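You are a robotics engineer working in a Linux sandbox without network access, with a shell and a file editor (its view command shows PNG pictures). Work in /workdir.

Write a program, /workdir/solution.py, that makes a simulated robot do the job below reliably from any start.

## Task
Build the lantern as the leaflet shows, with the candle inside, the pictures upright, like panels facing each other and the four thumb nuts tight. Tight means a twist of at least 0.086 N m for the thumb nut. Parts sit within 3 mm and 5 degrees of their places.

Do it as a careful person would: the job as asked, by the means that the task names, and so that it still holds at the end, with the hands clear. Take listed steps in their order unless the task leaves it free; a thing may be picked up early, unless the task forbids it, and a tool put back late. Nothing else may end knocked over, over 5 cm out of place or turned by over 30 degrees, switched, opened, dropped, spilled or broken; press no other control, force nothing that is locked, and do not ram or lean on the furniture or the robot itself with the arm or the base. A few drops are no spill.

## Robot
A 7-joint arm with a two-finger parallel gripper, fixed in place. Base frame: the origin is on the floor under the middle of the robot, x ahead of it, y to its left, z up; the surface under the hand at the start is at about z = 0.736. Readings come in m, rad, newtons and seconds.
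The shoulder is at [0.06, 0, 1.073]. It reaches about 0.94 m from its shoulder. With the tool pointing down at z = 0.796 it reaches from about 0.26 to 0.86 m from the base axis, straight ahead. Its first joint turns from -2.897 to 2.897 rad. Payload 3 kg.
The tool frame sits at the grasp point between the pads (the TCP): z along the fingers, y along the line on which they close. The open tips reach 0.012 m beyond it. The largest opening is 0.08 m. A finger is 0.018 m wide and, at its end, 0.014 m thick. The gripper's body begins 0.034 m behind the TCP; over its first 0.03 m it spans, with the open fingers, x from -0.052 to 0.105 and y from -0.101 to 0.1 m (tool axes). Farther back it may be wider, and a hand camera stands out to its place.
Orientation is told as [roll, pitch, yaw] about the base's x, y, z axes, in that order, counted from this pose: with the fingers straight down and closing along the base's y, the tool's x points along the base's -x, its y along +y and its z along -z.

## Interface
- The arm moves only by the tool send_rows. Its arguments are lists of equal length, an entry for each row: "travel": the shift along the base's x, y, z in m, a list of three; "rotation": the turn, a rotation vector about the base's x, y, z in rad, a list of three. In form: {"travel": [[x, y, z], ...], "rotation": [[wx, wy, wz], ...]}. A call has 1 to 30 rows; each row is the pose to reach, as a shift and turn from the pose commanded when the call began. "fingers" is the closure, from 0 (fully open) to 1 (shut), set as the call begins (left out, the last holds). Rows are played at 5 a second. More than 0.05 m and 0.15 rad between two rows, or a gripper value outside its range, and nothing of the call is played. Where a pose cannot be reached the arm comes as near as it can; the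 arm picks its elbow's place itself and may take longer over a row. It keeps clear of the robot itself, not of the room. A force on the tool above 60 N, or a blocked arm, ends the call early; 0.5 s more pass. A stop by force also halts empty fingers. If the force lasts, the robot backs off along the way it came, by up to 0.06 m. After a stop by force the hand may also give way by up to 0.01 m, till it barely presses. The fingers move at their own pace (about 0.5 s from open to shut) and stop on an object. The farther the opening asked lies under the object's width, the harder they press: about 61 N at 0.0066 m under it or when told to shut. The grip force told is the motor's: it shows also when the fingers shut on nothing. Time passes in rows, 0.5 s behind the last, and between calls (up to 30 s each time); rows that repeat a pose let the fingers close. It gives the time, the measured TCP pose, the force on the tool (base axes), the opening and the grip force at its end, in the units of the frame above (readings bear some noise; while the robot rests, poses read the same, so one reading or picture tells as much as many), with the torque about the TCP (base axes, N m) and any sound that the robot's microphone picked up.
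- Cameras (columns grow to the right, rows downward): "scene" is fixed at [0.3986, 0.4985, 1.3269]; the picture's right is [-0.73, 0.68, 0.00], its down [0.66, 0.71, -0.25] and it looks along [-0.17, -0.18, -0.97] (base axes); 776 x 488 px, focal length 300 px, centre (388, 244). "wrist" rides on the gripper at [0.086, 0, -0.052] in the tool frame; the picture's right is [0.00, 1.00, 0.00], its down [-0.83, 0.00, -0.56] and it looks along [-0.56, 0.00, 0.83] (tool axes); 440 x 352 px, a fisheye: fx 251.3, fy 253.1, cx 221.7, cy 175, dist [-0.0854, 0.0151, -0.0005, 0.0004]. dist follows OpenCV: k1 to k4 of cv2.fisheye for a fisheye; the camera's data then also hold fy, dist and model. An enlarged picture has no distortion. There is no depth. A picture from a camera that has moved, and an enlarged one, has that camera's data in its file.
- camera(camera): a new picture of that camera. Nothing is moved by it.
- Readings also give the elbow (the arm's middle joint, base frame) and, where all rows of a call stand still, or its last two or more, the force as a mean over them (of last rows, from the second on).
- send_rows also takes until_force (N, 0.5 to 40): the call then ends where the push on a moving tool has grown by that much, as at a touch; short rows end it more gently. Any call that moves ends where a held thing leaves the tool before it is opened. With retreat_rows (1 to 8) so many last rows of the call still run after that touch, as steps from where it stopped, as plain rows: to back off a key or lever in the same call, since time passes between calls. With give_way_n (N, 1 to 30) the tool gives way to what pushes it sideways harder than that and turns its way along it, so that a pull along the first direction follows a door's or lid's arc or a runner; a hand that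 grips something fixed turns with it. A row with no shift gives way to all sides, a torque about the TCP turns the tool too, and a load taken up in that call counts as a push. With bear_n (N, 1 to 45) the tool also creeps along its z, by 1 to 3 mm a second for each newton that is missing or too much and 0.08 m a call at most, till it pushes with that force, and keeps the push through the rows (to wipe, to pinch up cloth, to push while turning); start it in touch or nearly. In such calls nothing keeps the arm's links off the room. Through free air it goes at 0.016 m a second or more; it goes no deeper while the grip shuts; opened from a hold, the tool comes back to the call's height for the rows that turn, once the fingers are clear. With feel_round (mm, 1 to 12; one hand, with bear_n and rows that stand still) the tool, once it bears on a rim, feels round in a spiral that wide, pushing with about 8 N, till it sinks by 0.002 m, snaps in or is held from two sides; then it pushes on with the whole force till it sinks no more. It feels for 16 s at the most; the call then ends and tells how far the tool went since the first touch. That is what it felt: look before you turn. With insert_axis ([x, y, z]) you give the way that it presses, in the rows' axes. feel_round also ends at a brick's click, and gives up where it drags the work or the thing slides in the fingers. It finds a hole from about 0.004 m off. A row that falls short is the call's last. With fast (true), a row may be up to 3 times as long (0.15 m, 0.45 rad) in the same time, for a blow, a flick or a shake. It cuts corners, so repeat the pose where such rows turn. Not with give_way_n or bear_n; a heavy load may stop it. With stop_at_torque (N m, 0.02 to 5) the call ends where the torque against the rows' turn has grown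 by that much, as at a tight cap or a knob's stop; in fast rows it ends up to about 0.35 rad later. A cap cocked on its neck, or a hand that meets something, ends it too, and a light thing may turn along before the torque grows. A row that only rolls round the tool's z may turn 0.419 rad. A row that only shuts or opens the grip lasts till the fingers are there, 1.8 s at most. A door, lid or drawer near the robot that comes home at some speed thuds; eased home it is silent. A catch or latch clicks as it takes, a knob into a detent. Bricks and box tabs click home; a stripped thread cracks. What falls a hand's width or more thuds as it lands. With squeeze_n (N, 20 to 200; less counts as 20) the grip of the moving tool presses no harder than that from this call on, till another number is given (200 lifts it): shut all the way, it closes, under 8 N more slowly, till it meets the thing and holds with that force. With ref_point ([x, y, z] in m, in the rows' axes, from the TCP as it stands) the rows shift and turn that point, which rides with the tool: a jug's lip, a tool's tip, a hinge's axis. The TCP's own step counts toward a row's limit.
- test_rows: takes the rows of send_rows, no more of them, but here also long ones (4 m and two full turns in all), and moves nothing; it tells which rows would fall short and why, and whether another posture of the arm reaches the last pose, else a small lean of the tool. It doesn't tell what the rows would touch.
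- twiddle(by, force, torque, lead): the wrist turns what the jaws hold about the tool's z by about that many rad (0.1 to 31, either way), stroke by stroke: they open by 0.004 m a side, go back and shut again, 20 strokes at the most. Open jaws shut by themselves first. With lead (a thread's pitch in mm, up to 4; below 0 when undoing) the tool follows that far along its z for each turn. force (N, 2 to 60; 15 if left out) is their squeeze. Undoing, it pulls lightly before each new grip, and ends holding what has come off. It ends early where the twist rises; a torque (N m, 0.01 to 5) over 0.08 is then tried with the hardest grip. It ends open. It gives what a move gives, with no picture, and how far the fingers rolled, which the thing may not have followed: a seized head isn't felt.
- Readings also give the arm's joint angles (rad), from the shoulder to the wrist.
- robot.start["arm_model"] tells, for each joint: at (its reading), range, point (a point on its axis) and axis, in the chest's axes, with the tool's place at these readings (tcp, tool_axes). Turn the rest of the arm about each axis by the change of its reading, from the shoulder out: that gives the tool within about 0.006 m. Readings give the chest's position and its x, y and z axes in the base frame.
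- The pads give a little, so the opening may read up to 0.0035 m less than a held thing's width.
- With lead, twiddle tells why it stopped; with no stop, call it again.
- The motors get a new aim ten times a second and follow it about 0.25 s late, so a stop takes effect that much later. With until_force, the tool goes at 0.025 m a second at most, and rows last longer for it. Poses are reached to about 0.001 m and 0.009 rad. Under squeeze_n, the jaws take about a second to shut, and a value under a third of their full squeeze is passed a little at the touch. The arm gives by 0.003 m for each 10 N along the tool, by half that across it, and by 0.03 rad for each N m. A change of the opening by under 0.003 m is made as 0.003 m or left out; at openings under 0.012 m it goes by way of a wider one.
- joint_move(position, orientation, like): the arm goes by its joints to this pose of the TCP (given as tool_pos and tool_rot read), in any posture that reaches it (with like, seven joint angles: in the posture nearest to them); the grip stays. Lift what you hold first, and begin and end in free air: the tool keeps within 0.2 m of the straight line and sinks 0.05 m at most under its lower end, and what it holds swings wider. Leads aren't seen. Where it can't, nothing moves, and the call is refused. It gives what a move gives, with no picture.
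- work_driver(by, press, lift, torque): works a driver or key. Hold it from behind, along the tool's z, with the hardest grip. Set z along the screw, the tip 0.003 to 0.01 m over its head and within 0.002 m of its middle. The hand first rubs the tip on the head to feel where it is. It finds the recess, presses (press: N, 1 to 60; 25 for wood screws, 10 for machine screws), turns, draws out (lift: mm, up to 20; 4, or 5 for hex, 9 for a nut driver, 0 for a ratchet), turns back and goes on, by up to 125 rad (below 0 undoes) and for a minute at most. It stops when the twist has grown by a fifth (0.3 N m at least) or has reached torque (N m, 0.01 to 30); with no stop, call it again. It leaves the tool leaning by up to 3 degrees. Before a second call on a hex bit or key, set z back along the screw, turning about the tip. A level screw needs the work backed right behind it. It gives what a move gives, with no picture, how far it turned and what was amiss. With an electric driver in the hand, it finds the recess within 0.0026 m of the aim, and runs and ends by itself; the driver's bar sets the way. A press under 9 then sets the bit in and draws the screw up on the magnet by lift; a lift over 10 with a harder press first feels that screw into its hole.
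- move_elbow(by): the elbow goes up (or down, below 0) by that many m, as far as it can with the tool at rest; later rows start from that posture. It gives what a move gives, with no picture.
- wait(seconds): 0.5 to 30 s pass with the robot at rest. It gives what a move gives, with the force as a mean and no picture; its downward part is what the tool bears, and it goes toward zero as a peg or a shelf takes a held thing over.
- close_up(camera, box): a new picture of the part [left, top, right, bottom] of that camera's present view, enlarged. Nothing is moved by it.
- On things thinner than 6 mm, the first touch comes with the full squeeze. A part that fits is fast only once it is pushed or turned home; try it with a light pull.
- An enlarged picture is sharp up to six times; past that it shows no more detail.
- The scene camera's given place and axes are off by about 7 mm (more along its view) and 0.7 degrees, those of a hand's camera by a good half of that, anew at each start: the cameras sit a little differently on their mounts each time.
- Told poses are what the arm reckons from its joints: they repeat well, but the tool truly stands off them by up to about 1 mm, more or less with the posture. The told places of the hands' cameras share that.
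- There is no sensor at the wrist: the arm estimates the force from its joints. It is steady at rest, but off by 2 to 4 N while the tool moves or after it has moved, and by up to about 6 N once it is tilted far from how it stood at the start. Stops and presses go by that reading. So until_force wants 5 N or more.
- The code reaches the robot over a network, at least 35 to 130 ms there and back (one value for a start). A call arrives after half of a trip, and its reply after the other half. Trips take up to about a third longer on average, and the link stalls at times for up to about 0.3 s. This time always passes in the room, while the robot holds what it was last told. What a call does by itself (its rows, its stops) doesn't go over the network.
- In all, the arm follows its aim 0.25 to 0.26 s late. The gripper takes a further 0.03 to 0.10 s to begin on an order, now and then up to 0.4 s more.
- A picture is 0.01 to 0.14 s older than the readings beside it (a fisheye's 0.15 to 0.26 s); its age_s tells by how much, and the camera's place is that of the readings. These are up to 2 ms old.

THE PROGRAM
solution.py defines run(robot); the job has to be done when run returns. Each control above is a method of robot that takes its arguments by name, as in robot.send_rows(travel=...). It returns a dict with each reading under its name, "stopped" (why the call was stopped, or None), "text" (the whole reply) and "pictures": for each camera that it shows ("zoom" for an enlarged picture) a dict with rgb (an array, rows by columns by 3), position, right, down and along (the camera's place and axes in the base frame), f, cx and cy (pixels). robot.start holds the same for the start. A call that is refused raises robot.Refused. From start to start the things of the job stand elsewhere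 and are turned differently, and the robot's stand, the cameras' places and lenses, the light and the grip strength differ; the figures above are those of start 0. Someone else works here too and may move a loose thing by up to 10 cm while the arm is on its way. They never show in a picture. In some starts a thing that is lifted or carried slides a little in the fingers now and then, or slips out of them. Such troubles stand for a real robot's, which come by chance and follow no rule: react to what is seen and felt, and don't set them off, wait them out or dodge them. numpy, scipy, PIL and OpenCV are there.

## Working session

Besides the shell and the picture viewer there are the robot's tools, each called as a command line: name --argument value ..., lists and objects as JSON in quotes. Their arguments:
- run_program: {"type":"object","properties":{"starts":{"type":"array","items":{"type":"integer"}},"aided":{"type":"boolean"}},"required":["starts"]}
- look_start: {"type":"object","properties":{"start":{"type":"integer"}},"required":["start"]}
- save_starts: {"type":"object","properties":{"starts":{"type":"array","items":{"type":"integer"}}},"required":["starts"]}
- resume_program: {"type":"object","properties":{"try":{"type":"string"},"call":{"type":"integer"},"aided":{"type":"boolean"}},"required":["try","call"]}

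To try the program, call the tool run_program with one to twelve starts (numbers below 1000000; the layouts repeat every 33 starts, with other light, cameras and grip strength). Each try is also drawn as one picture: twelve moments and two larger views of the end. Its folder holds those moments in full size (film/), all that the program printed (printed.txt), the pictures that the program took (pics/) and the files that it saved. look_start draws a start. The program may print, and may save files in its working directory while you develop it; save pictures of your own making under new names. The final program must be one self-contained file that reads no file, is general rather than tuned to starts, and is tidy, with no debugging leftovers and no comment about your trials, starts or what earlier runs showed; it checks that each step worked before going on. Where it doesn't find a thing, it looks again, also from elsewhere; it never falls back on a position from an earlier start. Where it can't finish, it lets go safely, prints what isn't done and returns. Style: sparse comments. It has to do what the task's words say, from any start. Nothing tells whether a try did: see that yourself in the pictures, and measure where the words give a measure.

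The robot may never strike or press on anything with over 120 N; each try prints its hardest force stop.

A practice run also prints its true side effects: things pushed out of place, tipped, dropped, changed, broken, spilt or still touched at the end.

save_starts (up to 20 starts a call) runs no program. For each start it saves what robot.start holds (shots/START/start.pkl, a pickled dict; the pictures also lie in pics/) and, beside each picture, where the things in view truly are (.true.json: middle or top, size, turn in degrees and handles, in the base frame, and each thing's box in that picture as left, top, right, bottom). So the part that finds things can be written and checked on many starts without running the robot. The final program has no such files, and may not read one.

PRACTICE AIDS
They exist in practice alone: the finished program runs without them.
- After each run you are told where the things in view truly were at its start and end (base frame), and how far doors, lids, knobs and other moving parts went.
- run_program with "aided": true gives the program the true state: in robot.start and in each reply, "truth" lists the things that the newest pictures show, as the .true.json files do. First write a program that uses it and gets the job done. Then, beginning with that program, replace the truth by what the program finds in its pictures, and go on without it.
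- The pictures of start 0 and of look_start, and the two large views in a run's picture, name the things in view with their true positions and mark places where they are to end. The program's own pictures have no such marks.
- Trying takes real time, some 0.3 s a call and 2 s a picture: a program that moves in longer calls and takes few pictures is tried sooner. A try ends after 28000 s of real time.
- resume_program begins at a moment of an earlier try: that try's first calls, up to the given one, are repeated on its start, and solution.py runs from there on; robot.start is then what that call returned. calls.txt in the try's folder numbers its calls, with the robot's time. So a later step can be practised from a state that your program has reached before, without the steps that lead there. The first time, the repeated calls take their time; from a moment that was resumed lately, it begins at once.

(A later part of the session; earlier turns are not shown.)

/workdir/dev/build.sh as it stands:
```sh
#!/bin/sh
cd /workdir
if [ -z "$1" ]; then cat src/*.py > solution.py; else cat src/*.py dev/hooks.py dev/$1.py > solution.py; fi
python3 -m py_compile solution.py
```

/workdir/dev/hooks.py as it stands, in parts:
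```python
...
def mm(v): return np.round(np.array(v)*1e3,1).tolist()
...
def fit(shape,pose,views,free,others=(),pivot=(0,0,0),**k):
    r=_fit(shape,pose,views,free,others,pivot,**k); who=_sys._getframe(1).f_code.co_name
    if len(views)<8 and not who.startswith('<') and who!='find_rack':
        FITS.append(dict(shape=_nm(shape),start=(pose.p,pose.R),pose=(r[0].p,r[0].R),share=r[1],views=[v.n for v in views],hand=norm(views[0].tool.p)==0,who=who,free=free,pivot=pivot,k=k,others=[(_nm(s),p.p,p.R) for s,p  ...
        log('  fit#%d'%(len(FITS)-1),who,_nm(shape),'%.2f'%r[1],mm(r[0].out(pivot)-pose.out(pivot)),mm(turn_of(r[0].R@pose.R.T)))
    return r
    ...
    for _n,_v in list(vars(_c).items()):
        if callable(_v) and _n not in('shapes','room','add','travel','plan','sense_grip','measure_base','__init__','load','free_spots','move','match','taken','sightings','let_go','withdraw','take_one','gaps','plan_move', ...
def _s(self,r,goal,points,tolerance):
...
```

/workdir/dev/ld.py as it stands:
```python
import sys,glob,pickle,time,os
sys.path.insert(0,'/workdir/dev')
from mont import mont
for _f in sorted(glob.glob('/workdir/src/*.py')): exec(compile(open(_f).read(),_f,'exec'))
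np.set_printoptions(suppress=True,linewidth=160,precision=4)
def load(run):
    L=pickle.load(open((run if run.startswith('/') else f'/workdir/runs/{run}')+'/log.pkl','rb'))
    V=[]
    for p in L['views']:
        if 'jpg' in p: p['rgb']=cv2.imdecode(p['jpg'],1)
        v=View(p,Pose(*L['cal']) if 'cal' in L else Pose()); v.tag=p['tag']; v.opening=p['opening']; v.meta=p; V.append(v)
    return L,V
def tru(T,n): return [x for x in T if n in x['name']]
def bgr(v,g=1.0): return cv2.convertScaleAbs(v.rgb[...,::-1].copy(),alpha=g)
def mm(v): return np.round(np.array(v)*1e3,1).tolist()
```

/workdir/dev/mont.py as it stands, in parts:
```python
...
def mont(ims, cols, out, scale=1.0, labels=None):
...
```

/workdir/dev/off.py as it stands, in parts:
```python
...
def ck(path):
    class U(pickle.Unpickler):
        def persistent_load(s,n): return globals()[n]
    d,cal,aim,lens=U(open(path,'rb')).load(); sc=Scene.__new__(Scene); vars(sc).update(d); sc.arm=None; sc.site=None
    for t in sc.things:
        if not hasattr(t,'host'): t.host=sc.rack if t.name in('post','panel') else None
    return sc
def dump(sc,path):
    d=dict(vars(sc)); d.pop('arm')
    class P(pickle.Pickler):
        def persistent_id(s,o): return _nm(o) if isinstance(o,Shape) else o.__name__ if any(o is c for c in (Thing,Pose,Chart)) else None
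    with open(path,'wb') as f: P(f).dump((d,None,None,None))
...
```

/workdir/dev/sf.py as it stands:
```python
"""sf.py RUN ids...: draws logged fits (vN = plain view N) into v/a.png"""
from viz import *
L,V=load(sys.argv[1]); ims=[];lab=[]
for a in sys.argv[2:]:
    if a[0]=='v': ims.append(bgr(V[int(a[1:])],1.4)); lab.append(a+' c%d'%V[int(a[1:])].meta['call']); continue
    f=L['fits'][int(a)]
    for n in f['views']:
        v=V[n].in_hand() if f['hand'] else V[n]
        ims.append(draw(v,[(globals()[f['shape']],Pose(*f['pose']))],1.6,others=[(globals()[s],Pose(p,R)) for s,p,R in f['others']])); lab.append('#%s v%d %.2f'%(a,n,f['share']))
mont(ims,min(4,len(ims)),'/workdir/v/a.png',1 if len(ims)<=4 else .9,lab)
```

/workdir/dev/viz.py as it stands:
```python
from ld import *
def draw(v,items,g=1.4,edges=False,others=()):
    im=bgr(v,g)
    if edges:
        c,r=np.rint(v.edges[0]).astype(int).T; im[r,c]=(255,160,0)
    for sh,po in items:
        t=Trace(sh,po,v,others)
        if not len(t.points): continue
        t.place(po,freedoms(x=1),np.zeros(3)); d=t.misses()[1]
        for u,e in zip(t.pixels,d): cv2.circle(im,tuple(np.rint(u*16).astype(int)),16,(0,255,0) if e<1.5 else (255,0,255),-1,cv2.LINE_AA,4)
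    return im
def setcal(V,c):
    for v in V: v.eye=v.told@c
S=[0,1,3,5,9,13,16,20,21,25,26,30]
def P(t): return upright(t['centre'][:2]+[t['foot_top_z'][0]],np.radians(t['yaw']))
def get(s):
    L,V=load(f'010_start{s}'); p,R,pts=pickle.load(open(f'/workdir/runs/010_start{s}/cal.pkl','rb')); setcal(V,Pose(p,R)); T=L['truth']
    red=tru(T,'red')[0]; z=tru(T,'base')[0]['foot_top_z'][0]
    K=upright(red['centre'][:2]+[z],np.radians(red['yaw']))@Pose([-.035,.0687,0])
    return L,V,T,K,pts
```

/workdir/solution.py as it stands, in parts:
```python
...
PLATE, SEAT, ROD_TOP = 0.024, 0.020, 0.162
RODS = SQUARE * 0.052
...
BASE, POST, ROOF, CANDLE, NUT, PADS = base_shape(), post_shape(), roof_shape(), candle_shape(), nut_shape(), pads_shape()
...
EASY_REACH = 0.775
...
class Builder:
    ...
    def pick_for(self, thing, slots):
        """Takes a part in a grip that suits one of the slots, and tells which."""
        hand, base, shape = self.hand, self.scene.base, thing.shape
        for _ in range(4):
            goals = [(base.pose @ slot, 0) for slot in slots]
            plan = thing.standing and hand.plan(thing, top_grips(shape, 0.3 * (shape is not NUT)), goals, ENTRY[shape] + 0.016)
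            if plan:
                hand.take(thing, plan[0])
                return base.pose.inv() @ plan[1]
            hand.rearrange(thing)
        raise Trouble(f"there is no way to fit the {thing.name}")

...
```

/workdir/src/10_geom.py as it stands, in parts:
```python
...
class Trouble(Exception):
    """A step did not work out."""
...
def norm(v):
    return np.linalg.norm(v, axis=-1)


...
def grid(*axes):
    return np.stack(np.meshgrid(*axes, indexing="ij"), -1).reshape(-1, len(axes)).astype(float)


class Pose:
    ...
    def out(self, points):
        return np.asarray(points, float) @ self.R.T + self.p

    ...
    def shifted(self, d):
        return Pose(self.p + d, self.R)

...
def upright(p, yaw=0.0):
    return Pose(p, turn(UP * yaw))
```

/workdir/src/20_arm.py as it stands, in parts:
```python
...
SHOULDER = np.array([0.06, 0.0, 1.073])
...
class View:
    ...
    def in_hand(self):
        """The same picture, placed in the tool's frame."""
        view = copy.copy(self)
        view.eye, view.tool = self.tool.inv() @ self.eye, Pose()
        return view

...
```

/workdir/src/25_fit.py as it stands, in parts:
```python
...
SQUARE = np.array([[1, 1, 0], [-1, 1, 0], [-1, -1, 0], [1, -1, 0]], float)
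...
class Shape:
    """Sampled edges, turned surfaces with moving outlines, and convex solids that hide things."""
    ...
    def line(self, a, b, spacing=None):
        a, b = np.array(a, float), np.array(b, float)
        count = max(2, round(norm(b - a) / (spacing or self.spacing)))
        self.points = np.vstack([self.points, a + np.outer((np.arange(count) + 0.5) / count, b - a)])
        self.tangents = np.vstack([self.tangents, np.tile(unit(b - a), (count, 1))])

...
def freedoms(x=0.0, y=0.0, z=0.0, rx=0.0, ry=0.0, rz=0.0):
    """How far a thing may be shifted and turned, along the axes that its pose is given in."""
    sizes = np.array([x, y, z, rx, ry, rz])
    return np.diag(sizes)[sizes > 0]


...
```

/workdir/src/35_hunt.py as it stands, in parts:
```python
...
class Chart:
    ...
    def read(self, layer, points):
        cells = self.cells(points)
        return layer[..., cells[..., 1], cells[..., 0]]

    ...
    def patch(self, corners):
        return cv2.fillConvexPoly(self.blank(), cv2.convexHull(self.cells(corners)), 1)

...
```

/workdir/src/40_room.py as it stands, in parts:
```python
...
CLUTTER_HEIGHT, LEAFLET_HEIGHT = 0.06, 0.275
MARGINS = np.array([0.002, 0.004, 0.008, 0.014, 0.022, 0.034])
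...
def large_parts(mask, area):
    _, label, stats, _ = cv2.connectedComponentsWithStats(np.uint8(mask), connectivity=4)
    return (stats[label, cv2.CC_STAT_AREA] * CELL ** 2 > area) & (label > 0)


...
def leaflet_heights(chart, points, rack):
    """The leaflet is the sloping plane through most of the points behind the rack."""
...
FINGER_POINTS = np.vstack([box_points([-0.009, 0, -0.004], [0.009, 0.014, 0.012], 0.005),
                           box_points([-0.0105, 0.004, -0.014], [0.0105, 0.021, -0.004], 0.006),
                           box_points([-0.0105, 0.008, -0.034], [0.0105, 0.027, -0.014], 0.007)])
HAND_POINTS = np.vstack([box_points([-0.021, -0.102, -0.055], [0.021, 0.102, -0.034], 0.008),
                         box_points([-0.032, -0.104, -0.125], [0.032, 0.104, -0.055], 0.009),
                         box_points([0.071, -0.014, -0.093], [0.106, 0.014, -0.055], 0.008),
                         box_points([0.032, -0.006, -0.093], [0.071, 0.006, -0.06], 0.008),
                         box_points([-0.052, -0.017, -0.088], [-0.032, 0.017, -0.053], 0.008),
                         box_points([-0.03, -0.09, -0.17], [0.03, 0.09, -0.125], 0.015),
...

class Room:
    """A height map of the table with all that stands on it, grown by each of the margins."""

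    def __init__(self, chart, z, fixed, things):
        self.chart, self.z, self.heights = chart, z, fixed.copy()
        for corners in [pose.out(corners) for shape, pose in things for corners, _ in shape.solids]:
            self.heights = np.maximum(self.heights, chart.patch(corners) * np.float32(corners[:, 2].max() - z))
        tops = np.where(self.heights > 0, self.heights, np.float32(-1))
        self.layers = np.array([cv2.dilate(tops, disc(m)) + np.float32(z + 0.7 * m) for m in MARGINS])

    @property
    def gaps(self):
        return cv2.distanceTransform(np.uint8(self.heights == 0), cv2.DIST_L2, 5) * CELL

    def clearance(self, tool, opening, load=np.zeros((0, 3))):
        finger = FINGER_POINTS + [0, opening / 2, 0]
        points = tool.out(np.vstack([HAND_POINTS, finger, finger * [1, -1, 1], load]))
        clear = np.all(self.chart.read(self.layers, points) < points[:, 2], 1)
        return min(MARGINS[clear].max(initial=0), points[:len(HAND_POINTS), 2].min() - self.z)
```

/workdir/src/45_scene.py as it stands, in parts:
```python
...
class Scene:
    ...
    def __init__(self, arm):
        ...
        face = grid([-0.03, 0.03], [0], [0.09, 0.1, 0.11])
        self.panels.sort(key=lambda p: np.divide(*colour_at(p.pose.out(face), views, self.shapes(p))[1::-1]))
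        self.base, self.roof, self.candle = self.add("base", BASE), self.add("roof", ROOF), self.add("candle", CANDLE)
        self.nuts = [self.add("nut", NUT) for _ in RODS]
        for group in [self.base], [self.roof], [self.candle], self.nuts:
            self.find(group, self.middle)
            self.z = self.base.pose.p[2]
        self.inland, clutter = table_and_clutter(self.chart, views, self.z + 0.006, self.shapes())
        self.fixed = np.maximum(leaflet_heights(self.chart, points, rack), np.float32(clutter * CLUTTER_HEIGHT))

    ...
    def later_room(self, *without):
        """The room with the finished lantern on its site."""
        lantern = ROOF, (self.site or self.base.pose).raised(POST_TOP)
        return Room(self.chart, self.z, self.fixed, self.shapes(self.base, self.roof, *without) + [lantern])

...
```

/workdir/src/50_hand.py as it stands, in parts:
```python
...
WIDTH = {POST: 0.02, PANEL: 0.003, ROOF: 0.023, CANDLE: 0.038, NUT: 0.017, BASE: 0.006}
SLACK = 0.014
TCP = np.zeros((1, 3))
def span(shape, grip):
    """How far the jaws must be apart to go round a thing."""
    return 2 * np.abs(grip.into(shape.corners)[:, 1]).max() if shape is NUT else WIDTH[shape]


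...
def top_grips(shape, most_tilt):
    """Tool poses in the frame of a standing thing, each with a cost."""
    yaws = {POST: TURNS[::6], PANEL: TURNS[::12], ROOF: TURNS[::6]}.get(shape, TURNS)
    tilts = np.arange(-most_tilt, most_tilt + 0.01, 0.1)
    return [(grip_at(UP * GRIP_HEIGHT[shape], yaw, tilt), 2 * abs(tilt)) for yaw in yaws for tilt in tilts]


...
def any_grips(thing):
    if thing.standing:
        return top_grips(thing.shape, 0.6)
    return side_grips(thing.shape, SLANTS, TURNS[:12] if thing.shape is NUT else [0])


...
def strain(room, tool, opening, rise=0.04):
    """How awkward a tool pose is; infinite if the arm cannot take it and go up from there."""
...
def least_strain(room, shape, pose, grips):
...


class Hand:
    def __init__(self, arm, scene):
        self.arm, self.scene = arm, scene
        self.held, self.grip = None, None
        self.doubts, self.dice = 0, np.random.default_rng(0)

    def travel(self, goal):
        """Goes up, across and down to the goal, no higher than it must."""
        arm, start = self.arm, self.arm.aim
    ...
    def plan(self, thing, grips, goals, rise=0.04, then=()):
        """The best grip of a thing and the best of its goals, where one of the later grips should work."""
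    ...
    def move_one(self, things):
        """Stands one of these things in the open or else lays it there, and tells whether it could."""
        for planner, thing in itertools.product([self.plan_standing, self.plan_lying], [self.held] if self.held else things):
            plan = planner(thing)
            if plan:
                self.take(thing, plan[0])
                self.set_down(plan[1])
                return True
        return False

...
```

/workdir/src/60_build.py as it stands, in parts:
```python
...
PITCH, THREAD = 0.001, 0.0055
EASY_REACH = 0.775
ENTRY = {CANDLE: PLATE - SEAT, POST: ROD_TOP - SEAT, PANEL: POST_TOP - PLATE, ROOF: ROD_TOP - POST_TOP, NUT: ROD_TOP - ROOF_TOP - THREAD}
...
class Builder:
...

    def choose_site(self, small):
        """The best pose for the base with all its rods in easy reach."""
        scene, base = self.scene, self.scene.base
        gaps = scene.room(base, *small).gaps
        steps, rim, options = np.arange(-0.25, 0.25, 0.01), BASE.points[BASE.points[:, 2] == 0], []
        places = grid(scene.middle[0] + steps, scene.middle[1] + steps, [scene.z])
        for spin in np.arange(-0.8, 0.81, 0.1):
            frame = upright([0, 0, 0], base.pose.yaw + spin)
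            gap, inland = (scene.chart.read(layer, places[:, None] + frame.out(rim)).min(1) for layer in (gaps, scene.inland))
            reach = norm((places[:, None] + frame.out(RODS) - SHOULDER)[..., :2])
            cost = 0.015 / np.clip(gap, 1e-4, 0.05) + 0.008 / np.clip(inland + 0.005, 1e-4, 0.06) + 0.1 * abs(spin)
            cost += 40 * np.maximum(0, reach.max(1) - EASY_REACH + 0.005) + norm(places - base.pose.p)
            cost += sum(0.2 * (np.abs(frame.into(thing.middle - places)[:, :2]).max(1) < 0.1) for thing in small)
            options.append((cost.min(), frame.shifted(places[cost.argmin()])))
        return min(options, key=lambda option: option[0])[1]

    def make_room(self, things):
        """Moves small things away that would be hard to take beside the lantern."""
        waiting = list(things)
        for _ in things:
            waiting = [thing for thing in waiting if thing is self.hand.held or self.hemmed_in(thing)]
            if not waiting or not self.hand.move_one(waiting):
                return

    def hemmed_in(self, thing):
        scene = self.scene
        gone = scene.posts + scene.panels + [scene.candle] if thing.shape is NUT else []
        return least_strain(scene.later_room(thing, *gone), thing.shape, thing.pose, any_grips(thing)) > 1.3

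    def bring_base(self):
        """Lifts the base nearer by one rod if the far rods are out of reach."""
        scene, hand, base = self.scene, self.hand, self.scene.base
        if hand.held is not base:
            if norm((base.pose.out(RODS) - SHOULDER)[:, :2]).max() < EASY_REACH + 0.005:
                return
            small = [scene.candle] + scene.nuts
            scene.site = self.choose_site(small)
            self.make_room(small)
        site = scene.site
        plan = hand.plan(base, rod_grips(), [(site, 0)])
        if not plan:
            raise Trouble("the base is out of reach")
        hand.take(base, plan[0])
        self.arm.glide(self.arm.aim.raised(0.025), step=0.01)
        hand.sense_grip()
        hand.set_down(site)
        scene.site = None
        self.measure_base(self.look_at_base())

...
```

View /workdir/v/a.png

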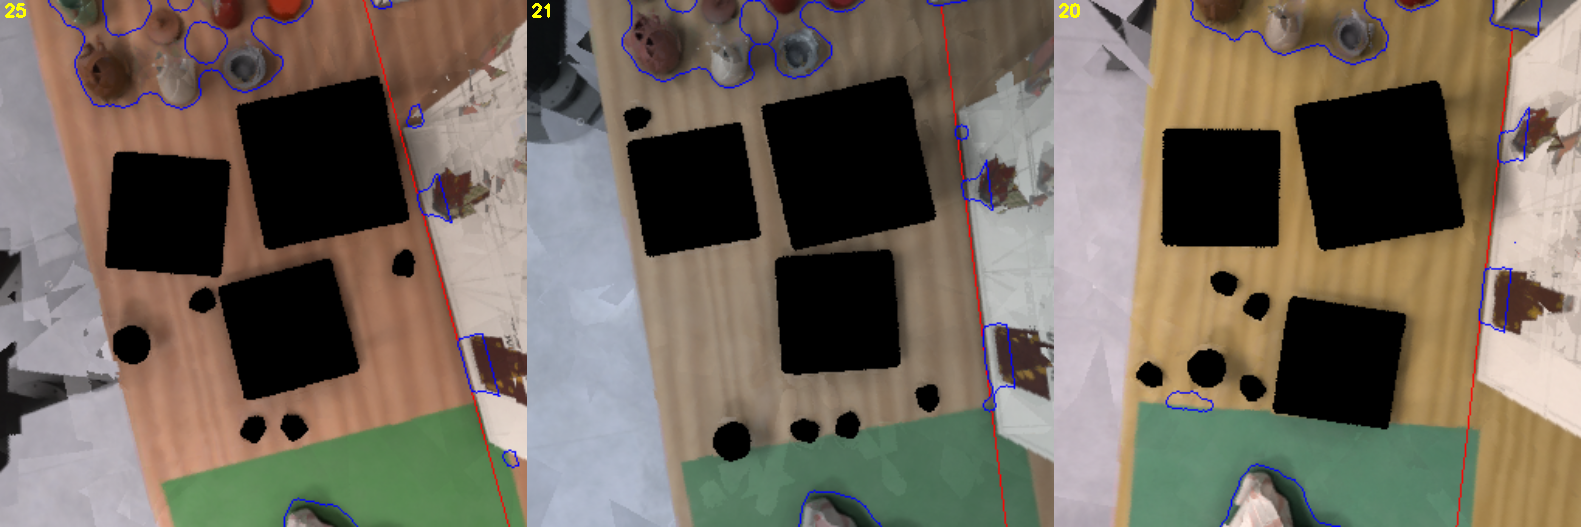

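```bash
cd /workdir; cat > dev/ed.py <<'E'
def _p(path): 
    import glob
    return path if '/' in path else glob.glob('/workdir/src/%s*'%path)[0]
def sub(path,a,b):
    path=_p(path); s=open(path).read(); assert s.count(a)==1,(path,a,s.count(a)); open(path,'w').write(s.replace(a,b))
def cut(path,a,b,new):
    path=_p(path); s=open(path).read(); i=s.index(a); j=s.index(b,i) if b else len(s); open(path,'w').write(s[:i]+new+s[j:])
E
PYTHONPATH=dev python3 - <<'E'
from ed import *
sub('45',"        self.fixed = np.maximum(leaflet_heights(self.chart, points, rack), np.float32(clutter * CLUTTER_HEIGHT))",
"""        self.fixed = leaflet_heights(self.chart, points, rack)
        self.fixed[large_parts(clutter & (self.fixed == 0), 0.0015)] = CLUTTER_HEIGHT""")
cut('40',"    def clearance(",None,'''    def clearance(self, tool, opening, load=np.zeros((0, 3))):
        points = tool.out(np.vstack([hand_points(opening), load]))
        clear = np.all(self.chart.read(self.layers, points) < points[:, 2], 1)
        return min(MARGINS[clear].max(initial=0), points[:len(HAND_POINTS), 2].min() - self.z)


''')
sub('40',"class Room:",'''def hand_points(opening):
    finger = FINGER_POINTS + [0, opening / 2, 0]
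    return np.vstack([HAND_POINTS, finger, finger * [1, -1, 1]])


class Room:''')
cut('60',"    def choose_site","    def make_room",'''    def shadows(self, thing):
        """For each good grip of a thing, the outline on the table that the lantern must keep out of."""
        scene, outlines = self.scene, []
        room = scene.room(*[other for other in scene.things if other is not scene.rack])
        for grip, cost in any_grips(thing) if thing.shape in (NUT, CANDLE) else top_grips(thing.shape, 0.2):
            tool, opening = thing.pose @ grip, span(thing.shape, grip) + SLACK
            if cost + strain(room, tool, opening) < AWKWARD:
                points = tool.out(hand_points(opening))
                outlines.append(cv2.convexHull(np.float32(points[points[:, 2] < scene.z + ROD_TOP + 0.006, :2])))
        return outlines

    def choose_site(self):
        """The best pose for the base, with its rods in easy reach and no part hemmed in."""
        scene, base, chart = self.scene, self.scene.base, self.scene.chart
        movable = [thing for thing in [scene.candle] + scene.nuts if not hemmed_in(scene.room(thing), thing)]
        shadows = {thing: self.shadows(thing) for thing in scene.things if thing not in (base, scene.rack)}
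        gaps, rim, options = scene.room(base, *movable).gaps, BASE.points[BASE.points[:, 2] == 0], []
        steps = np.arange(-32, 33) * 0.01
        places = base.pose.p + grid(steps, steps, [0])
        for spin in np.arange(-8, 9) * 0.1:
            frame = upright([0, 0, 0], base.pose.yaw + spin)
            gap, inland = (chart.read(layer, places[:, None] + frame.out(rim)).min(1) for layer in (gaps, scene.inland))
            cost = 0.6 + 0.015 / np.clip(gap, 1e-4, 0.05) + 0.008 / np.clip(inland + 0.005, 1e-4, 0.06)
            shift = norm(places - base.pose.p) + 0.1 * abs(spin)
            reach = norm((places[:, None] + frame.out(RODS) - SHOULDER)[..., :2])
            cost = cost * (shift > 0) + shift + 60 * np.maximum(0, np.maximum(reach - EASY_REACH, 0.36 - reach)).max(1)
            plate = frame.out(SQUARE * 0.074)[:, :2]
            for thing, outlines in shadows.items():
                blocked = np.all([chart.read(chart.patch((outline + plate).reshape(-1, 2)), places) for outline in outlines], 0)
                cost += blocked * (0.25 if thing in movable else 4)
            options.append((cost.min(), frame.shifted(places[cost.argmin()]) if shift[cost.argmin()] else None))
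        return min(options, key=lambda option: option[0])[1]

''')
cut('60',"    def make_room","        plan = hand.plan(base",'''    def make_room(self, things):
        """Moves small things away that would be hard to take beside the lantern."""
        scene, hand, waiting = self.scene, self.hand, list(things)
        gone = {NUT: scene.posts + scene.panels + [scene.candle], CANDLE: []}
        while waiting:
            waiting = [t for t in waiting if t is hand.held or hemmed_in(scene.later_room(t, *gone[t.shape]), t)]
            moved = hand.move_one(waiting)
            waiting = [t for t in waiting if moved and t is not moved]

    def bring_base(self):
        """Lifts the base to a better site by one of its rods if need be."""
        scene, hand, base = self.scene, self.hand, self.scene.base
        if not hand.held:
            scene.site = self.choose_site()
        site = scene.site
        if not site:
            return
        if hand.held is not base:
            self.make_room([scene.candle] + scene.nuts)
            if np.any(scene.room(base).heights * scene.chart.patch(site.out(BASE.corners))):
                raise Trouble("there is no room for the base")
''')
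sub('60',"EASY_REACH = 0.775","EASY_REACH = 0.765")
sub('50',"class Hand:",'''def hemmed_in(room, thing):
    return least_strain(room, thing.shape, thing.pose, any_grips(thing)) > AWKWARD


class Hand:''')
sub('50',"SLACK = 0.014","SLACK, AWKWARD = 0.014, 1.4")
sub('50',"and tells whether it could.","and tells which.")
sub('50',"                return True\n        return False","                return thing\n        return None")
E
cd dev; cat > t15.py <<'E'
from off import *
for s in S:
    sc=ck(f'/workdir/scenes/{s}.pkl'); L,V,T,K,pts=get(s); cl=np.isclose(sc.fixed,.06)
    sc.fixed=leaflet_heights(sc.chart,pts,sc.rack.pose); sc.fixed[large_parts(cl&(sc.fixed==0),.0015)]=.06; dump(sc,f'/workdir/scenes/{s}.pkl')
E
python3 t15.py;  python3 t11.py 0 1 3 5 9 13 & python3 t11.py 16 20 21 25 26 30; wait
```

```text
0 10 bas(3°,34>3°,34 h25 d32 up) can(0°,22>0°,14) | n0(44°,19>46°,2 h30 d225 up) n3(22°,8>68°,4 h30 d256 up) n1(11°,14>11°,22 h145 d195 LIE) n1(33°,22>57°,4 h30 d245 up) n2(0°,14>0°,34 h176 d266 LIE) n2(0°,22>90°,4 h40 d216 up) 
1 9 SHORT18 can(11°,14>11°,22 h110 d270 up) can(0°,34>0°,14) n1(0°,8>0°,22 h126 d135 LIE) | n0(0°,4>90°,4 h30 d263 up) n1(0°,14>90°,4 h50 d285 up) n2(0°,4>90°,4 h40 d251 up) n3(0°,8>0°,34 h36 d91 LIE) n3(22°,22>68°,4 h50 d269 up) 
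3 13 bas(3°,34>3°,34 h25 d30 up) can(17°,22>17°,22 h180 d352 up) can(0°,14>0°,14) | n0(33°,4>57°,4 h30 d187 up) nut(0°,4>0°,4) n1(33°,6>33°,6 h163 d183 LIE) n1(44°,19>46°,4 h30 d264 up) n2(22°,4>22°,28 h64 d105 LIE) n2(11°,22>79°,4 h40 d287 up) n3(11°,8>11°,34 h195 d285 LIE) n3(44°,19>46°,4 h30 d250 up) nut(0°,2>0°,4)
5 9 can(0°,34>0°,14) | n0(44°,19>46°,4 h50 d359 up) n2(44°,14>46°,4 h30 d263 up) n1(11°,8>11°,34 h115 d188 LIE) n1(22°,34>68°,4 h40 d310 up) n3(11°,34>11°,22 h35 d47 LIE) n3(11°,34>79°,4 h40 d239 up) 
9 14 can(0°,14>0°,14 h150 d476 up) n2(11°,14>11°,22 h125 d36 LIE) bas(3°,34>3°,34 h25 d130 up) can(0°,14>0°,14) | n1(0°,14>90°,4 h60 d299 up) n2(22°,8>68°,4 h30 d196 up) n0(22°,14>22°,22 h34 d90 LIE) n0(22°,22>68°,2 h30 d212 up) nut(0°,4>0°,4) n3(11°,8>11°,22 h35 d115 LIE) n3(33°,22>57°,4 h30 d253 up) 
13 26 can(0°,22>0°,34 h20 d50 up) n0(11°,14>11°,8 h65 d282 LIE) n1(0°,14>0°,14 h126 d124 LIE) n2(11°,22>11°,8 h95 d287 LIE) n3(22°,14>22°,8 h64 d157 LIE) bas(3°,34>3°,34 h25 d153 up) can(0°,34>0°,14) | pan(2°,22 SHORT4>0°,22) n0(33°,22>57°,4 h30 d328 up) n1(22°,8>68°,4 h30 d167 up) n2(44°,14>46°,4 h30 d329 up) n3(33°,2>33°,22 h143 d134 LIE) n3(44°,8>46°,4 h30 d226 up) nut(0°,4>0°,4)
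16 18 can(0°,14>0°,8 h150 d320 up) n2(0°,14>0°,22 h36 d119 LIE) n3(11°,22>11°,22 h35 d94 LIE) bas(9°,34>9°,34 h25 d166 up) can(0°,8>0°,14) | n0(22°,8>68°,4 h60 d213 up) n2(22°,22>68°,4 h40 d203 up) n3(22°,28>68°,4 h60 d271 up) n1(11°,22>11°,22 h35 d68 LIE) n1(33°,14>57°,4 h50 d296 up) 
20 9 n2(11°,2>11°,22 h135 d123 LIE) bas(3°,34>3°,34 h25 d71 up) can(0°,22>0°,14) | pos(17°,14>17°,8) pan(23°,4>23°,8) n1(0°,14>90°,4 h30 d265 up) nut(11°,2>11°,8) n2(44°,14>46°,4 h30 d217 up) n3(33°,6>57°,4 h30 d204 up) nut(0°,2>0°,8) n0(22°,8>22°,28 h84 d183 LIE) n0(33°,22>57°,4 h30 d259 up) nut(0°,2>0°,8)
21 13 n2(11°,4>11°,14 h35 d37 LIE) n3(0°,14>0°,14 h176 d231 LIE) bas(3°,34>3°,34 h25 d136 up) can(0°,14>0°,14) | n2(22°,8>68°,4 h30 d238 up) n3(22°,22>68°,4 h30 d257 up) n0(22°,22>22°,22 h34 d95 LIE) n0(22°,22>68°,4 h30 d236 up) n1(44°,14>44°,19 h33 d81 LIE) n1(11°,34>79°,0 h50 d292 up) 
25 11 bas(3°,34>3°,34 h35 d177 up) can(0°,34>0°,14) | n2(22°,34>68°,4 h40 d341 up) n0(0°,14>0°,34 h36 d55 LIE) n0(44°,19>46°,2 h30 d249 up) n1(22°,8>22°,14 h94 d180 LIE) n1(22°,14>68°,4 h30 d229 up) n3(0°,14>0°,34 h146 d214 LIE) n3(44°,19>46°,4 h40 d280 up) 
26 15 n0(0°,8>0°,14 h126 d138 LIE) n2(0°,22>0°,14 h156 d207 LIE) bas(3°,34>3°,34 h25 d99 up) can(0°,34>0°,14) | n0(22°,8>68°,4 h30 d177 up) n2(22°,28>68°,4 h60 d243 up) n3(0°,2>90°,4 h40 d218 up) n1(22°,14>22°,22 h134 d172 LIE) n1(33°,14>57°,4 h40 d279 up) 
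30 26 can(6°,34>6°,2 h150 d404 up) n0(22°,8>22°,14 h94 d206 LIE) n2(11°,34>11°,8 h65 d381 LIE) n3(22°,28>22°,8 h64 d229 LIE) bas(9°,34>9°,34 h25 d252 up) can(6°,4>6°,4) | n0(11°,8>79°,4 h50 d221 up) n2(44°,14>46°,4 h30 d338 up) n1(0°,8>0°,14 h36 d48 LIE) n1(22°,14>68°,4 h30 d278 up) n3(0°,8>0°,14 h146 d77 LIE) n3(22°,14>68°,4 h30 d230 up) 
```

```bash
cd /workdir; PYTHONPATH=dev python3 - <<'E'
from ed import *
sub('60',"            cost = cost * (shift > 0) + shift + 60 * np.maximum(0, np.maximum(reach - EASY_REACH, 0.36 - reach)).max(1)\n",
"            excess = np.abs(reach - np.clip(reach, *EASY_REACH)).max(1)\n            cost = cost * (shift > 0) + shift + (excess / 0.027) ** 6\n")
sub('60',"EASY_REACH = 0.765","EASY_REACH = 0.38, 0.75")
sub('dev/hooks.py',"'plan_move',","'plan_standing','plan_lying','later_room','ledges','shadows',")
E
cd dev; python3 t11.py 20 | cut -c1-400; cd ..; dev/build.sh e0
```

```text
20 23 can(0°,34>0°,8 h60 d359 up) n0(11°,14>11°,8 h65 d276 LIE) n2(22°,14>22°,14 h34 d147 LIE) n3(0°,14>0°,14 h36 d77 LIE) bas(3°,34>3°,34 h25 d148 up) can(0°,14>0°,14) | n0(44°,19>46°,4 h30 d295 up) n2(22°,8>68°,4 h30 d248 up) n3(33°,6>57°,4 h30 d170 up) nut(0°,2>0°,8) n1(11°,8>11°,22 h195 d296 LIE) n1(33°,14>57°,4 h30 d243 up) 
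```

run_program --starts '[5,26,21]' --aided true

```text
start 5: the program ran to its end; ended at 321 s after 143 calls; force stops 0; side effects: none; picture: runs/026_start5/film.png
truly, at the start (base frame, m): lantern base middle [0.649, 0.301, 0.811], turned 37.0 degrees; battery candle middle [0.457, 0.279, 0.763], turned 60.0 degrees; lantern roof middle [0.273, 0.362, 0.753], turned -43.0 degrees; grooved post middle [0.342, 0.474, 0.801], turned -39.0 degrees; red lantern panel middle [0.421, 0.408, 0.798], turned -39.0 degrees; grooved post middle [0.37, 0.509, 0.801], turned -39.0 degrees; cream lantern panel middle [0.449, 0.444, 0.798], turned -39.0 degrees; grooved post middle [0.398, 0.544, 0.801], turned -39.0 degrees; red lantern panel middle [0.477, 0.479, 0.798], turned -39.0 degrees; grooved post middle [0.426, 0.58, 0.801], turned -39.0 degrees; cream lantern panel middle [0.505, 0.514, 0.798], turned -39.0 degrees; thumb nut middle [0.535, 0.178, 0.739], turned -65.0 degrees; thumb nut middle [0.362, 0.276, 0.739], turned -45.0 degrees; thumb nut middle [0.573, 0.408, 0.739], turned 85.0 degrees; thumb nut middle [0.474, 0.171, 0.739], turned -91.0 degrees; tasting cup middle [0.069, 0.497, 0.749], turned -38.0 degrees
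truly, at the end (base frame, m): lantern base middle [0.649, 0.301, 0.811], turned 37.0 degrees; battery candle middle [0.457, 0.279, 0.763], turned 60.0 degrees; lantern roof middle [0.273, 0.362, 0.753], turned -43.0 degrees; grooved post middle [0.342, 0.474, 0.801], turned -39.0 degrees; red lantern panel middle [0.421, 0.408, 0.798], turned -39.0 degrees; grooved post middle [0.37, 0.509, 0.801], turned -39.0 degrees; cream lantern panel middle [0.449, 0.444, 0.798], turned -39.0 degrees; grooved post middle [0.398, 0.544, 0.801], turned -39.0 degrees; red lantern panel middle [0.477, 0.479, 0.798], turned -39.0 degrees; grooved post middle [0.426, 0.58, 0.801], turned -39.0 degrees; cream lantern panel middle [0.505, 0.514, 0.798], turned -39.0 degrees; thumb nut middle [0.535, 0.178, 0.739], turned -65.0 degrees; thumb nut middle [0.362, 0.276, 0.739], turned -45.0 degrees; thumb nut middle [0.573, 0.408, 0.739], turned 85.0 degrees; thumb nut middle [0.474, 0.171, 0.739], turned -91.0 degrees; parts rack middle [0.437, 0.484, 0.747], turned -39.0 degrees
EXC PicklingError("Can't pickle <class '<run_path>.View'>: import of module '<run_path>' failed")

start 26: the program ran to its end; ended at 66 s after 39 calls; force stops 0; side effects: none; picture: runs/026_start26/film.png
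truly, at the start (base frame, m): lantern base middle [0.599, 0.592, 0.811], turned -146.0 degrees; battery candle middle [0.44, 0.694, 0.763], turned 68.0 degrees; lantern roof middle [0.307, 0.46, 0.753], turned 105.0 degrees; grooved post middle [0.22, 0.576, 0.801], turned 12.0 degrees; red lantern panel middle [0.321, 0.595, 0.798], turned 12.0 degrees; grooved post middle [0.211, 0.62, 0.801], turned 12.0 degrees; cream lantern panel middle [0.312, 0.639, 0.798], turned 12.0 degrees; grooved post middle [0.202, 0.664, 0.801], turned 12.0 degrees; red lantern panel middle [0.303, 0.683, 0.798], turned 12.0 degrees; grooved post middle [0.193, 0.708, 0.801], turned 12.0 degrees; cream lantern panel middle [0.294, 0.727, 0.798], turned 12.0 degrees; thumb nut middle [0.463, 0.624, 0.739], turned 7.0 degrees; thumb nut middle [0.474, 0.38, 0.739], turned 111.0 degrees; thumb nut middle [0.428, 0.413, 0.739], turned 15.0 degrees; thumb nut middle [0.47, 0.518, 0.739], turned -57.0 degrees; small pitcher middle [0.148, 0.47, 0.758], turned 11.0 degrees
truly, at the end (base frame, m): lantern base middle [0.599, 0.592, 0.811], turned -146.0 degrees; battery candle middle [0.44, 0.694, 0.763], turned 68.0 degrees; lantern roof middle [0.307, 0.46, 0.753], turned 105.0 degrees; grooved post middle [0.22, 0.576, 0.801], turned 12.0 degrees; red lantern panel middle [0.321, 0.595, 0.798], turned 12.0 degrees; grooved post middle [0.211, 0.62, 0.801], turned 12.0 degrees; cream lantern panel middle [0.312, 0.639, 0.798], turned 12.0 degrees; grooved post middle [0.202, 0.664, 0.801], turned 12.0 degrees; red lantern panel middle [0.303, 0.683, 0.798], turned 12.0 degrees; grooved post middle [0.193, 0.708, 0.801], turned 12.0 degrees; cream lantern panel middle [0.294, 0.727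, 0.798], turned 12.0 degrees; thumb nut middle [0.463, 0.624, 0.739], turned 7.0 degrees; thumb nut middle [0.474, 0.38, 0.739], turned 111.0 degrees; thumb nut middle [0.428, 0.413, 0.739], turned 15.0 degrees; thumb nut middle [0.47, 0.518, 0.739], turned -57.0 degrees; parts rack middle [0.273, 0.655, 0.747], turned 12.0 degrees
EXC PicklingError("Can't pickle <class '<run_path>.View'>: import of module '<run_path>' failed")

start 21: the program ran to its end; ended at 69 s after 39 calls; force stops 0; side effects: none; picture: runs/026_start21/film.png
truly, at the start (base frame, m): lantern base middle [0.574, -0.431, 0.812], turned -86.0 degrees; battery candle middle [0.438, -0.598, 0.764], turned 24.0 degrees; lantern roof middle [0.389, -0.272, 0.754], turned -80.0 degrees; grooved post middle [0.508, -0.187, 0.802], turned -78.0 degrees; red lantern panel middle [0.529, -0.288, 0.799], turned -78.0 degrees; grooved post middle [0.552, -0.177, 0.802], turned -78.0 degrees; cream lantern panel middle [0.573, -0.278, 0.799], turned -78.0 degrees; grooved post middle [0.596, -0.167, 0.802], turned -78.0 degrees; red lantern panel middle [0.617, -0.268, 0.799], turned -78.0 degrees; grooved post middle [0.64, -0.158, 0.802], turned -78.0 degrees; cream lantern panel middle [0.661, -0.259, 0.799], turned -78.0 degrees; thumb nut middle [0.319, -0.181, 0.74], turned 17.0 degrees; thumb nut middle [0.531, -0.583, 0.74], turned 166.0 degrees; thumb nut middle [0.588, -0.575, 0.74], turned 77.0 degrees; thumb nut middle [0.69, -0.543, 0.74], turned -79.0 degrees; parts rack middle [0.589, -0.238, 0.748], turned -78.0 degrees
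truly, at the end (base frame, m): lantern base middle [0.574, -0.431, 0.812], turned -86.0 degrees; battery candle middle [0.438, -0.598, 0.764], turned 24.0 degrees; lantern roof middle [0.389, -0.272, 0.754], turned -80.0 degrees; grooved post middle [0.508, -0.187, 0.802], turned -78.0 degrees; red lantern panel middle [0.529, -0.288, 0.799], turned -78.0 degrees; grooved post middle [0.552, -0.177, 0.802], turned -78.0 degrees; cream lantern panel middle [0.573, -0.278, 0.799], turned -78.0 degrees; grooved post middle [0.596, -0.167, 0.802], turned -78.0 degrees; red lantern panel middle [0.617, -0.268, 0.799], turned -78.0 degrees; grooved post middle [0.64, -0.158, 0.802], turned -78.0 degrees; cream lantern panel middle [0.661, -0.259, 0.799], turned -78.0 degrees; thumb nut middle [0.319, -0.181, 0.74], turned 17.0 degrees; thumb nut middle [0.531, -0.583, 0.74], turned 166.0 degrees; thumb nut middle [0.588, -0.575, 0.74], turned 77.0 degrees; thumb nut middle [0.69, -0.543, 0.74], turned -79.0 degrees; parts rack middle [0.589, -0.238, 0.748], turned -78.0 degrees
EXC PicklingError("Can't pickle <class '<run_path>.View'>: import of module '<run_path>' failed")
```

```bash
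cd /workdir; sed -i "s/d=dict(vars(sc)); d.pop('arm')/d=dict(vars(sc)); d.pop('arm'); d.pop('views',0)/" dev/hooks.py dev/off.py; cut -c1-220 runs/026_start5/log.txt | head -60; grep -v match runs/026_start26/log.txt | cut -c1-200 | head -22
```

```text
[0 0s] find_rack
[11 15s] survey
[38 44s]     send_rows {'fingers': 1, 'squeeze_n': 30} stop:  F [-0.2, -1.2, 0.1] T [0.17, 0.04, -0.05] w 0.0001 
[39 45s]   fit#0 calibrate PADS 0.67 [-5.4, 7.8, -1.6] [0.0, 0.0, 0.0]
[39 60s]     match post 0.51 [1.5, 1.1, -0.0]
[39 60s]     match post 0.48 [0.7, 0.2, 0.0]
[39 60s]     match post 0.48 [0.4, -0.8, 0.0]
[39 60s]     match post 0.50 [0.3, -1.7, 0.0]
[39 60s]     match panel 0.42 [2.6, 0.3, -0.0]
[39 61s]     match panel 0.48 [0.3, 0.4, -0.0]
[39 61s]     match panel 0.44 [0.6, -0.4, -0.0]
[39 61s]     match panel 0.52 [-0.5, -1.0, 0.0]
[39 61s] find
[39 64s]     sight base tilt 0.0 dz 0.000 [0.51, 0.21, 0.21, 0.16, 0.16, 0.24]
[39 64s] find
[39 67s]     sight roof tilt 0.0 dz 0.000 [0.53, 0.26, 0.26, 0.19, 0.26, 0.28]
[39 67s] find
[39 68s]     sight candle tilt 0.0 dz 0.000 [0.53, 0.26, 0.15, 0.27, 0.17, 0.12]
[39 71s]     sight candle tilt 1.6 dz 0.000 [0.18, 0.19, 0.25, 0.29, 0.16, 0.25]
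[39 72s]     sight candle tilt 0.0 dz 0.008 [0.45, 0.31, 0.33, 0.14, 0.15, 0.14]
[39 74s]     sight candle tilt 1.6 dz 0.008 [0.27, 0.15, 0.2, 0.16, 0.23, 0.18]
[39 75s]     sight candle tilt 0.0 dz 0.024 [0.12, 0.17, 0.17, 0.11, 0.11, 0.15]
[39 76s]     sight candle tilt 1.6 dz 0.024 [0.14, 0.15, 0.29, 0.27, 0.15, 0.12]
[39 76s] find
[39 85s]     sight nut tilt 1.6 dz 0.000 [0.48, 0.46, 0.4, 0.43]
[39 91s]     sight nut tilt 0.0 dz 0.000 [0.37, 0.39, 0.35, 0.42]
[39 97s]     sight nut tilt 1.6 dz 0.008 [0.38]
[39 102s]     sight nut tilt 0.0 dz 0.008 []
[39 108s]     sight nut tilt 1.6 dz 0.024 []
[39 113s]     sight nut tilt 0.0 dz 0.024 []
[39 113s] survey
[65 155s]     sight nut tilt 1.6 dz 0.000 [0.45, 0.45, 0.47, 0.35]
[65 161s]     sight nut tilt 0.0 dz 0.000 [0.41, 0.41, 0.39]
[65 166s]     sight nut tilt 1.6 dz 0.008 [0.38]
[65 171s]     sight nut tilt 0.0 dz 0.008 [0.34, 0.39, 0.36]
[65 176s]     sight nut tilt 1.6 dz 0.024 []
[65 180s]     sight nut tilt 0.0 dz 0.024 []
[65 180s] survey
[76 204s]     q [0.063, 0.897, 1.019, 0.991, -0.752, 1.468, -2.941]
[91 220s]     sight nut tilt 1.6 dz 0.000 [0.41, 0.42]
[91 224s]     sight nut tilt 0.0 dz 0.000 [0.36, 0.37, 0.35]
[91 229s]     sight nut tilt 1.6 dz 0.008 [0.4]
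[91 233s]     sight nut tilt 0.0 dz 0.008 [0.41, 0.35]
[91 237s]     sight nut tilt 1.6 dz 0.024 []
[91 240s]     sight nut tilt 0.0 dz 0.024 []
[91 240s] survey
[93 253s]     q [0.122, -0.361, 1.018, 2.175, 0.417, 1.237, 0.963]
[98 260s]     q [0.237, 0.475, 1.136, 1.684, -0.463, 1.173, -3.019]
[117 280s]     sight nut tilt 1.6 dz 0.000 [0.44, 0.39, 0.35]
[117 285s]     sight nut tilt 0.0 dz 0.000 [0.37, 0.37, 0.35, 0.35]
[117 290s]     sight nut tilt 1.6 dz 0.008 []
[117 295s]     sight nut tilt 0.0 dz 0.008 [0.34, 0.33]
[117 300s]     sight nut tilt 1.6 dz 0.024 [0.39]
[117 305s]     sight nut tilt 0.0 dz 0.024 [0.34]
[117 305s] survey
[123 322s]     q [-0.269, -0.291, 1.037, 2.143, 0.375, 1.19, 1.269]
[143 347s]     sight nut tilt 1.6 dz 0.000 [0.54, 0.52]
[143 352s]     sight nut tilt 0.0 dz 0.000 [0.43, 0.34, 0.36]
[143 359s]     sight nut tilt 1.6 dz 0.008 [0.36, 0.33]
[143 364s]     sight nut tilt 0.0 dz 0.008 []
[0 0s] find_rack
[11 15s] survey
[38 43s]     send_rows {'fingers': 1, 'squeeze_n': 30} stop:  F [1.2, 1.9, 0.2] T [-0.19, 0.23, 0.04] w 0.0003 
[39 44s]   fit#0 calibrate PADS 0.76 [-4.3, 9.3, -2.3] [0.0, 0.0, 0.0]
[39 57s] find
[39 61s]     sight base tilt 0.0 dz 0.000 [0.56, 0.18, 0.23, 0.23, 0.24, 0.25]
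[39 61s] find
[39 63s]     sight roof tilt 0.0 dz 0.000 [0.65, 0.3, 0.27, 0.28, 0.2, 0.22]
[39 63s] find
[39 64s]     sight candle tilt 0.0 dz 0.000 [0.6, 0.27, 0.29, 0.33, 0.23]
[39 64s] find
[39 72s]     sight nut tilt 1.6 dz 0.000 [0.56, 0.59, 0.6, 0.49, 0.56]
[39 73s] scene z 0.7331 nuts 4 cal [-9.1, -0.3, 9.3] [6.8, 15.3, 5.6]
[39 73s] errors [0.0, 3.1, 3.3, 3.4, 3.2, 4.1, 3.8, 3.6, 3.6, 3.2, 3.0, 3.1, 3.4, 3.2, 3.7, 3.9]
[39 73s] build
[39 73s] Traceback (most recent call last):
  File "solution.py", line 1684, in run
    try: main(_Spy(robot))
         ~~~~^^^^^^^^^^^^^
  File "solution.py", line 1682, in main
    def main(robot): _run(robot)
                     ~~~~^^^^^^^
```

```bash
cd /workdir; grep -h -E "PADS|scene z|errors" runs/026_start*/log.txt runs/018_start*/log.txt runs/017_start*/log.txt| cut -c1-200; cd dev; python3 sf.py 026_start26 0; cp ../v/a.png ../v/b.png; python3 sf.py 026_start5 0;  cp ../v/a.png ../v/c.png; python3 sf.py 026_start21 0; python3 -c "
import cv2,numpy as np
cv2.imwrite('/workdir/v/a.png',np.hstack([cv2.imread('/workdir/v/%s.png'%c) for c in 'bca']))"
```

```text
[39 45s]   fit#0 calibrate PADS 0.82 [-3.2, 2.9, 0.7] [0.0, 0.0, 0.0]
[39 71s] scene z 0.7308 nuts 4 cal [-2.7, -2.0, -3.1] [6.2, 0.7, 6.7]
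[39 71s] errors [1.2, 0.9, 0.9, 1.0, 0.9, 0.9, 0.8, 1.0, 0.7, 0.5, 1.3, 1.4, 1.1, 1.0, 1.5, 1.2]
[39 44s]   fit#0 calibrate PADS 0.76 [-4.3, 9.3, -2.3] [0.0, 0.0, 0.0]
[39 73s] scene z 0.7331 nuts 4 cal [-9.1, -0.3, 9.3] [6.8, 15.3, 5.6]
[39 73s] errors [0.0, 3.1, 3.3, 3.4, 3.2, 4.1, 3.8, 3.6, 3.6, 3.2, 3.0, 3.1, 3.4, 3.2, 3.7, 3.9]
[39 45s]   fit#0 calibrate PADS 0.67 [-5.4, 7.8, -1.6] [0.0, 0.0, 0.0]
[143 377s] scene z 0.7312 nuts 4 cal [-8.1, -3.5, 3.2] [-0.6, 9.1, -2.7]
[143 377s] errors [0.0, 1.5, 1.3, 1.8, 3.2, 2.8, 1.4, 1.5, 1.9, 5.0, 1.3, 2.9, 3.1, 1.5, 4.0, 3.7]
[38 52s]   fit#0 calibrate PADS 0.90 [0.6, -0.2, -8.2] [0.0, 0.0, 0.0]
[38 70s] scene z 0.7355 nuts 4 cal [-0.2, -4.0, 6.8] [2.4, 3.8, -5.8]
[38 70s] errors [0.0, 0.6, 0.5, 1.0, 0.3, 0.2, 0.5, 0.6, 0.6, 0.4, 0.6, 0.5, 1.2, 0.5, 0.6, 0.9]
[38 50s]   fit#0 calibrate PADS 0.81 [0.5, -1.4, -3.1] [0.0, 0.0, 0.0]
[38 69s] scene z 0.7357 nuts 4 cal [1.0, -1.5, 2.0] [2.8, 0.7, -7.0]
[38 69s] errors [0.0, 2.0, 2.5, 0.9, 2.0, 2.4, 1.7, 2.2, 1.7, 2.2, 1.6, 1.9, 2.2, 2.2, 2.1, 2.0]
```

View /workdir/v/a.png

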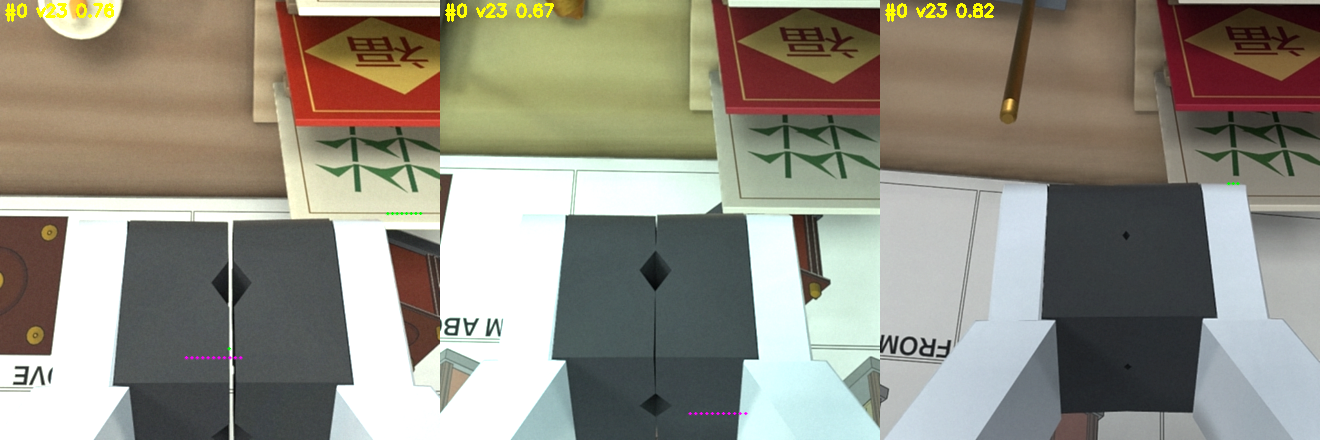

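```bash
cd /workdir/dev; cat > t16.py <<'E'
from viz import *
def ps(g,t):
    shape = Shape(0.0005)
    for side in (1, -1):
        for a, b in ([(t, -0.005), (t, 0.0095)], [(0.001, 0.0099), (t+.004, 0.01)], [(t-.002, -0.0056), (t+.004, -0.0056)]):
            shape.line(*[[0.00875, side * (y+g/2), z] for y, z in (a, b)])
    return shape
ims=[]
for r,g in (('026_start26',.0004),('026_start5',.0001),('026_start21',0)):
    L,V=load(r); setcal(V,Pose()); v=V[23]; v.opening=.08; res=[]
    for t in np.arange(.008,.0112,.0003):
        p,s=fit(ps(g,t),Pose(),[v.in_hand()],freedoms(.011,.011,.012),step=.0007,tries=8); res.append((s,t,p))
    print(r,[(round(t*1e3,1),round(float(s),2)) for s,t,p in res]); s,t,p=max(res,key=lambda x:x[0]); print(mm(p.p))
    ims.append(draw(v.in_hand(),[(ps(g,t),p)]))
mont(ims,3,'/workdir/v/a.png',1,['a','b','c'])
E
python3 t16.py | sed 's/np.float64//g'
```

```text
026_start26 [((8.0), 0.74), ((8.3), 0.74), ((8.6), 0.73), ((8.9), 0.77), ((9.2), 0.77), ((9.5), 0.8), ((9.8), 0.79), ((10.1), 0.73), ((10.4), 0.74), ((10.7), 0.75), ((11.0), 0.79)]
[4.4, 1.2, -9.4]
026_start5 [((8.0), 0.71), ((8.3), 0.68), ((8.6), 0.74), ((8.9), 0.75), ((9.2), 0.79), ((9.5), 0.87), ((9.8), 0.76), ((10.1), 0.76), ((10.4), 0.76), ((10.7), 0.76), ((11.0), 0.75)]
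[-4.0, -0.3, -2.7]
026_start21 [((8.0), 0.69), ((8.3), 0.81), ((8.6), 0.75), ((8.9), 0.72), ((9.2), 0.72), ((9.5), 0.72), ((9.8), 0.62), ((10.1), 0.67), ((10.4), 0.65), ((10.7), 0.78), ((11.0), 0.71)]
[-3.2, 2.9, 0.7]
```

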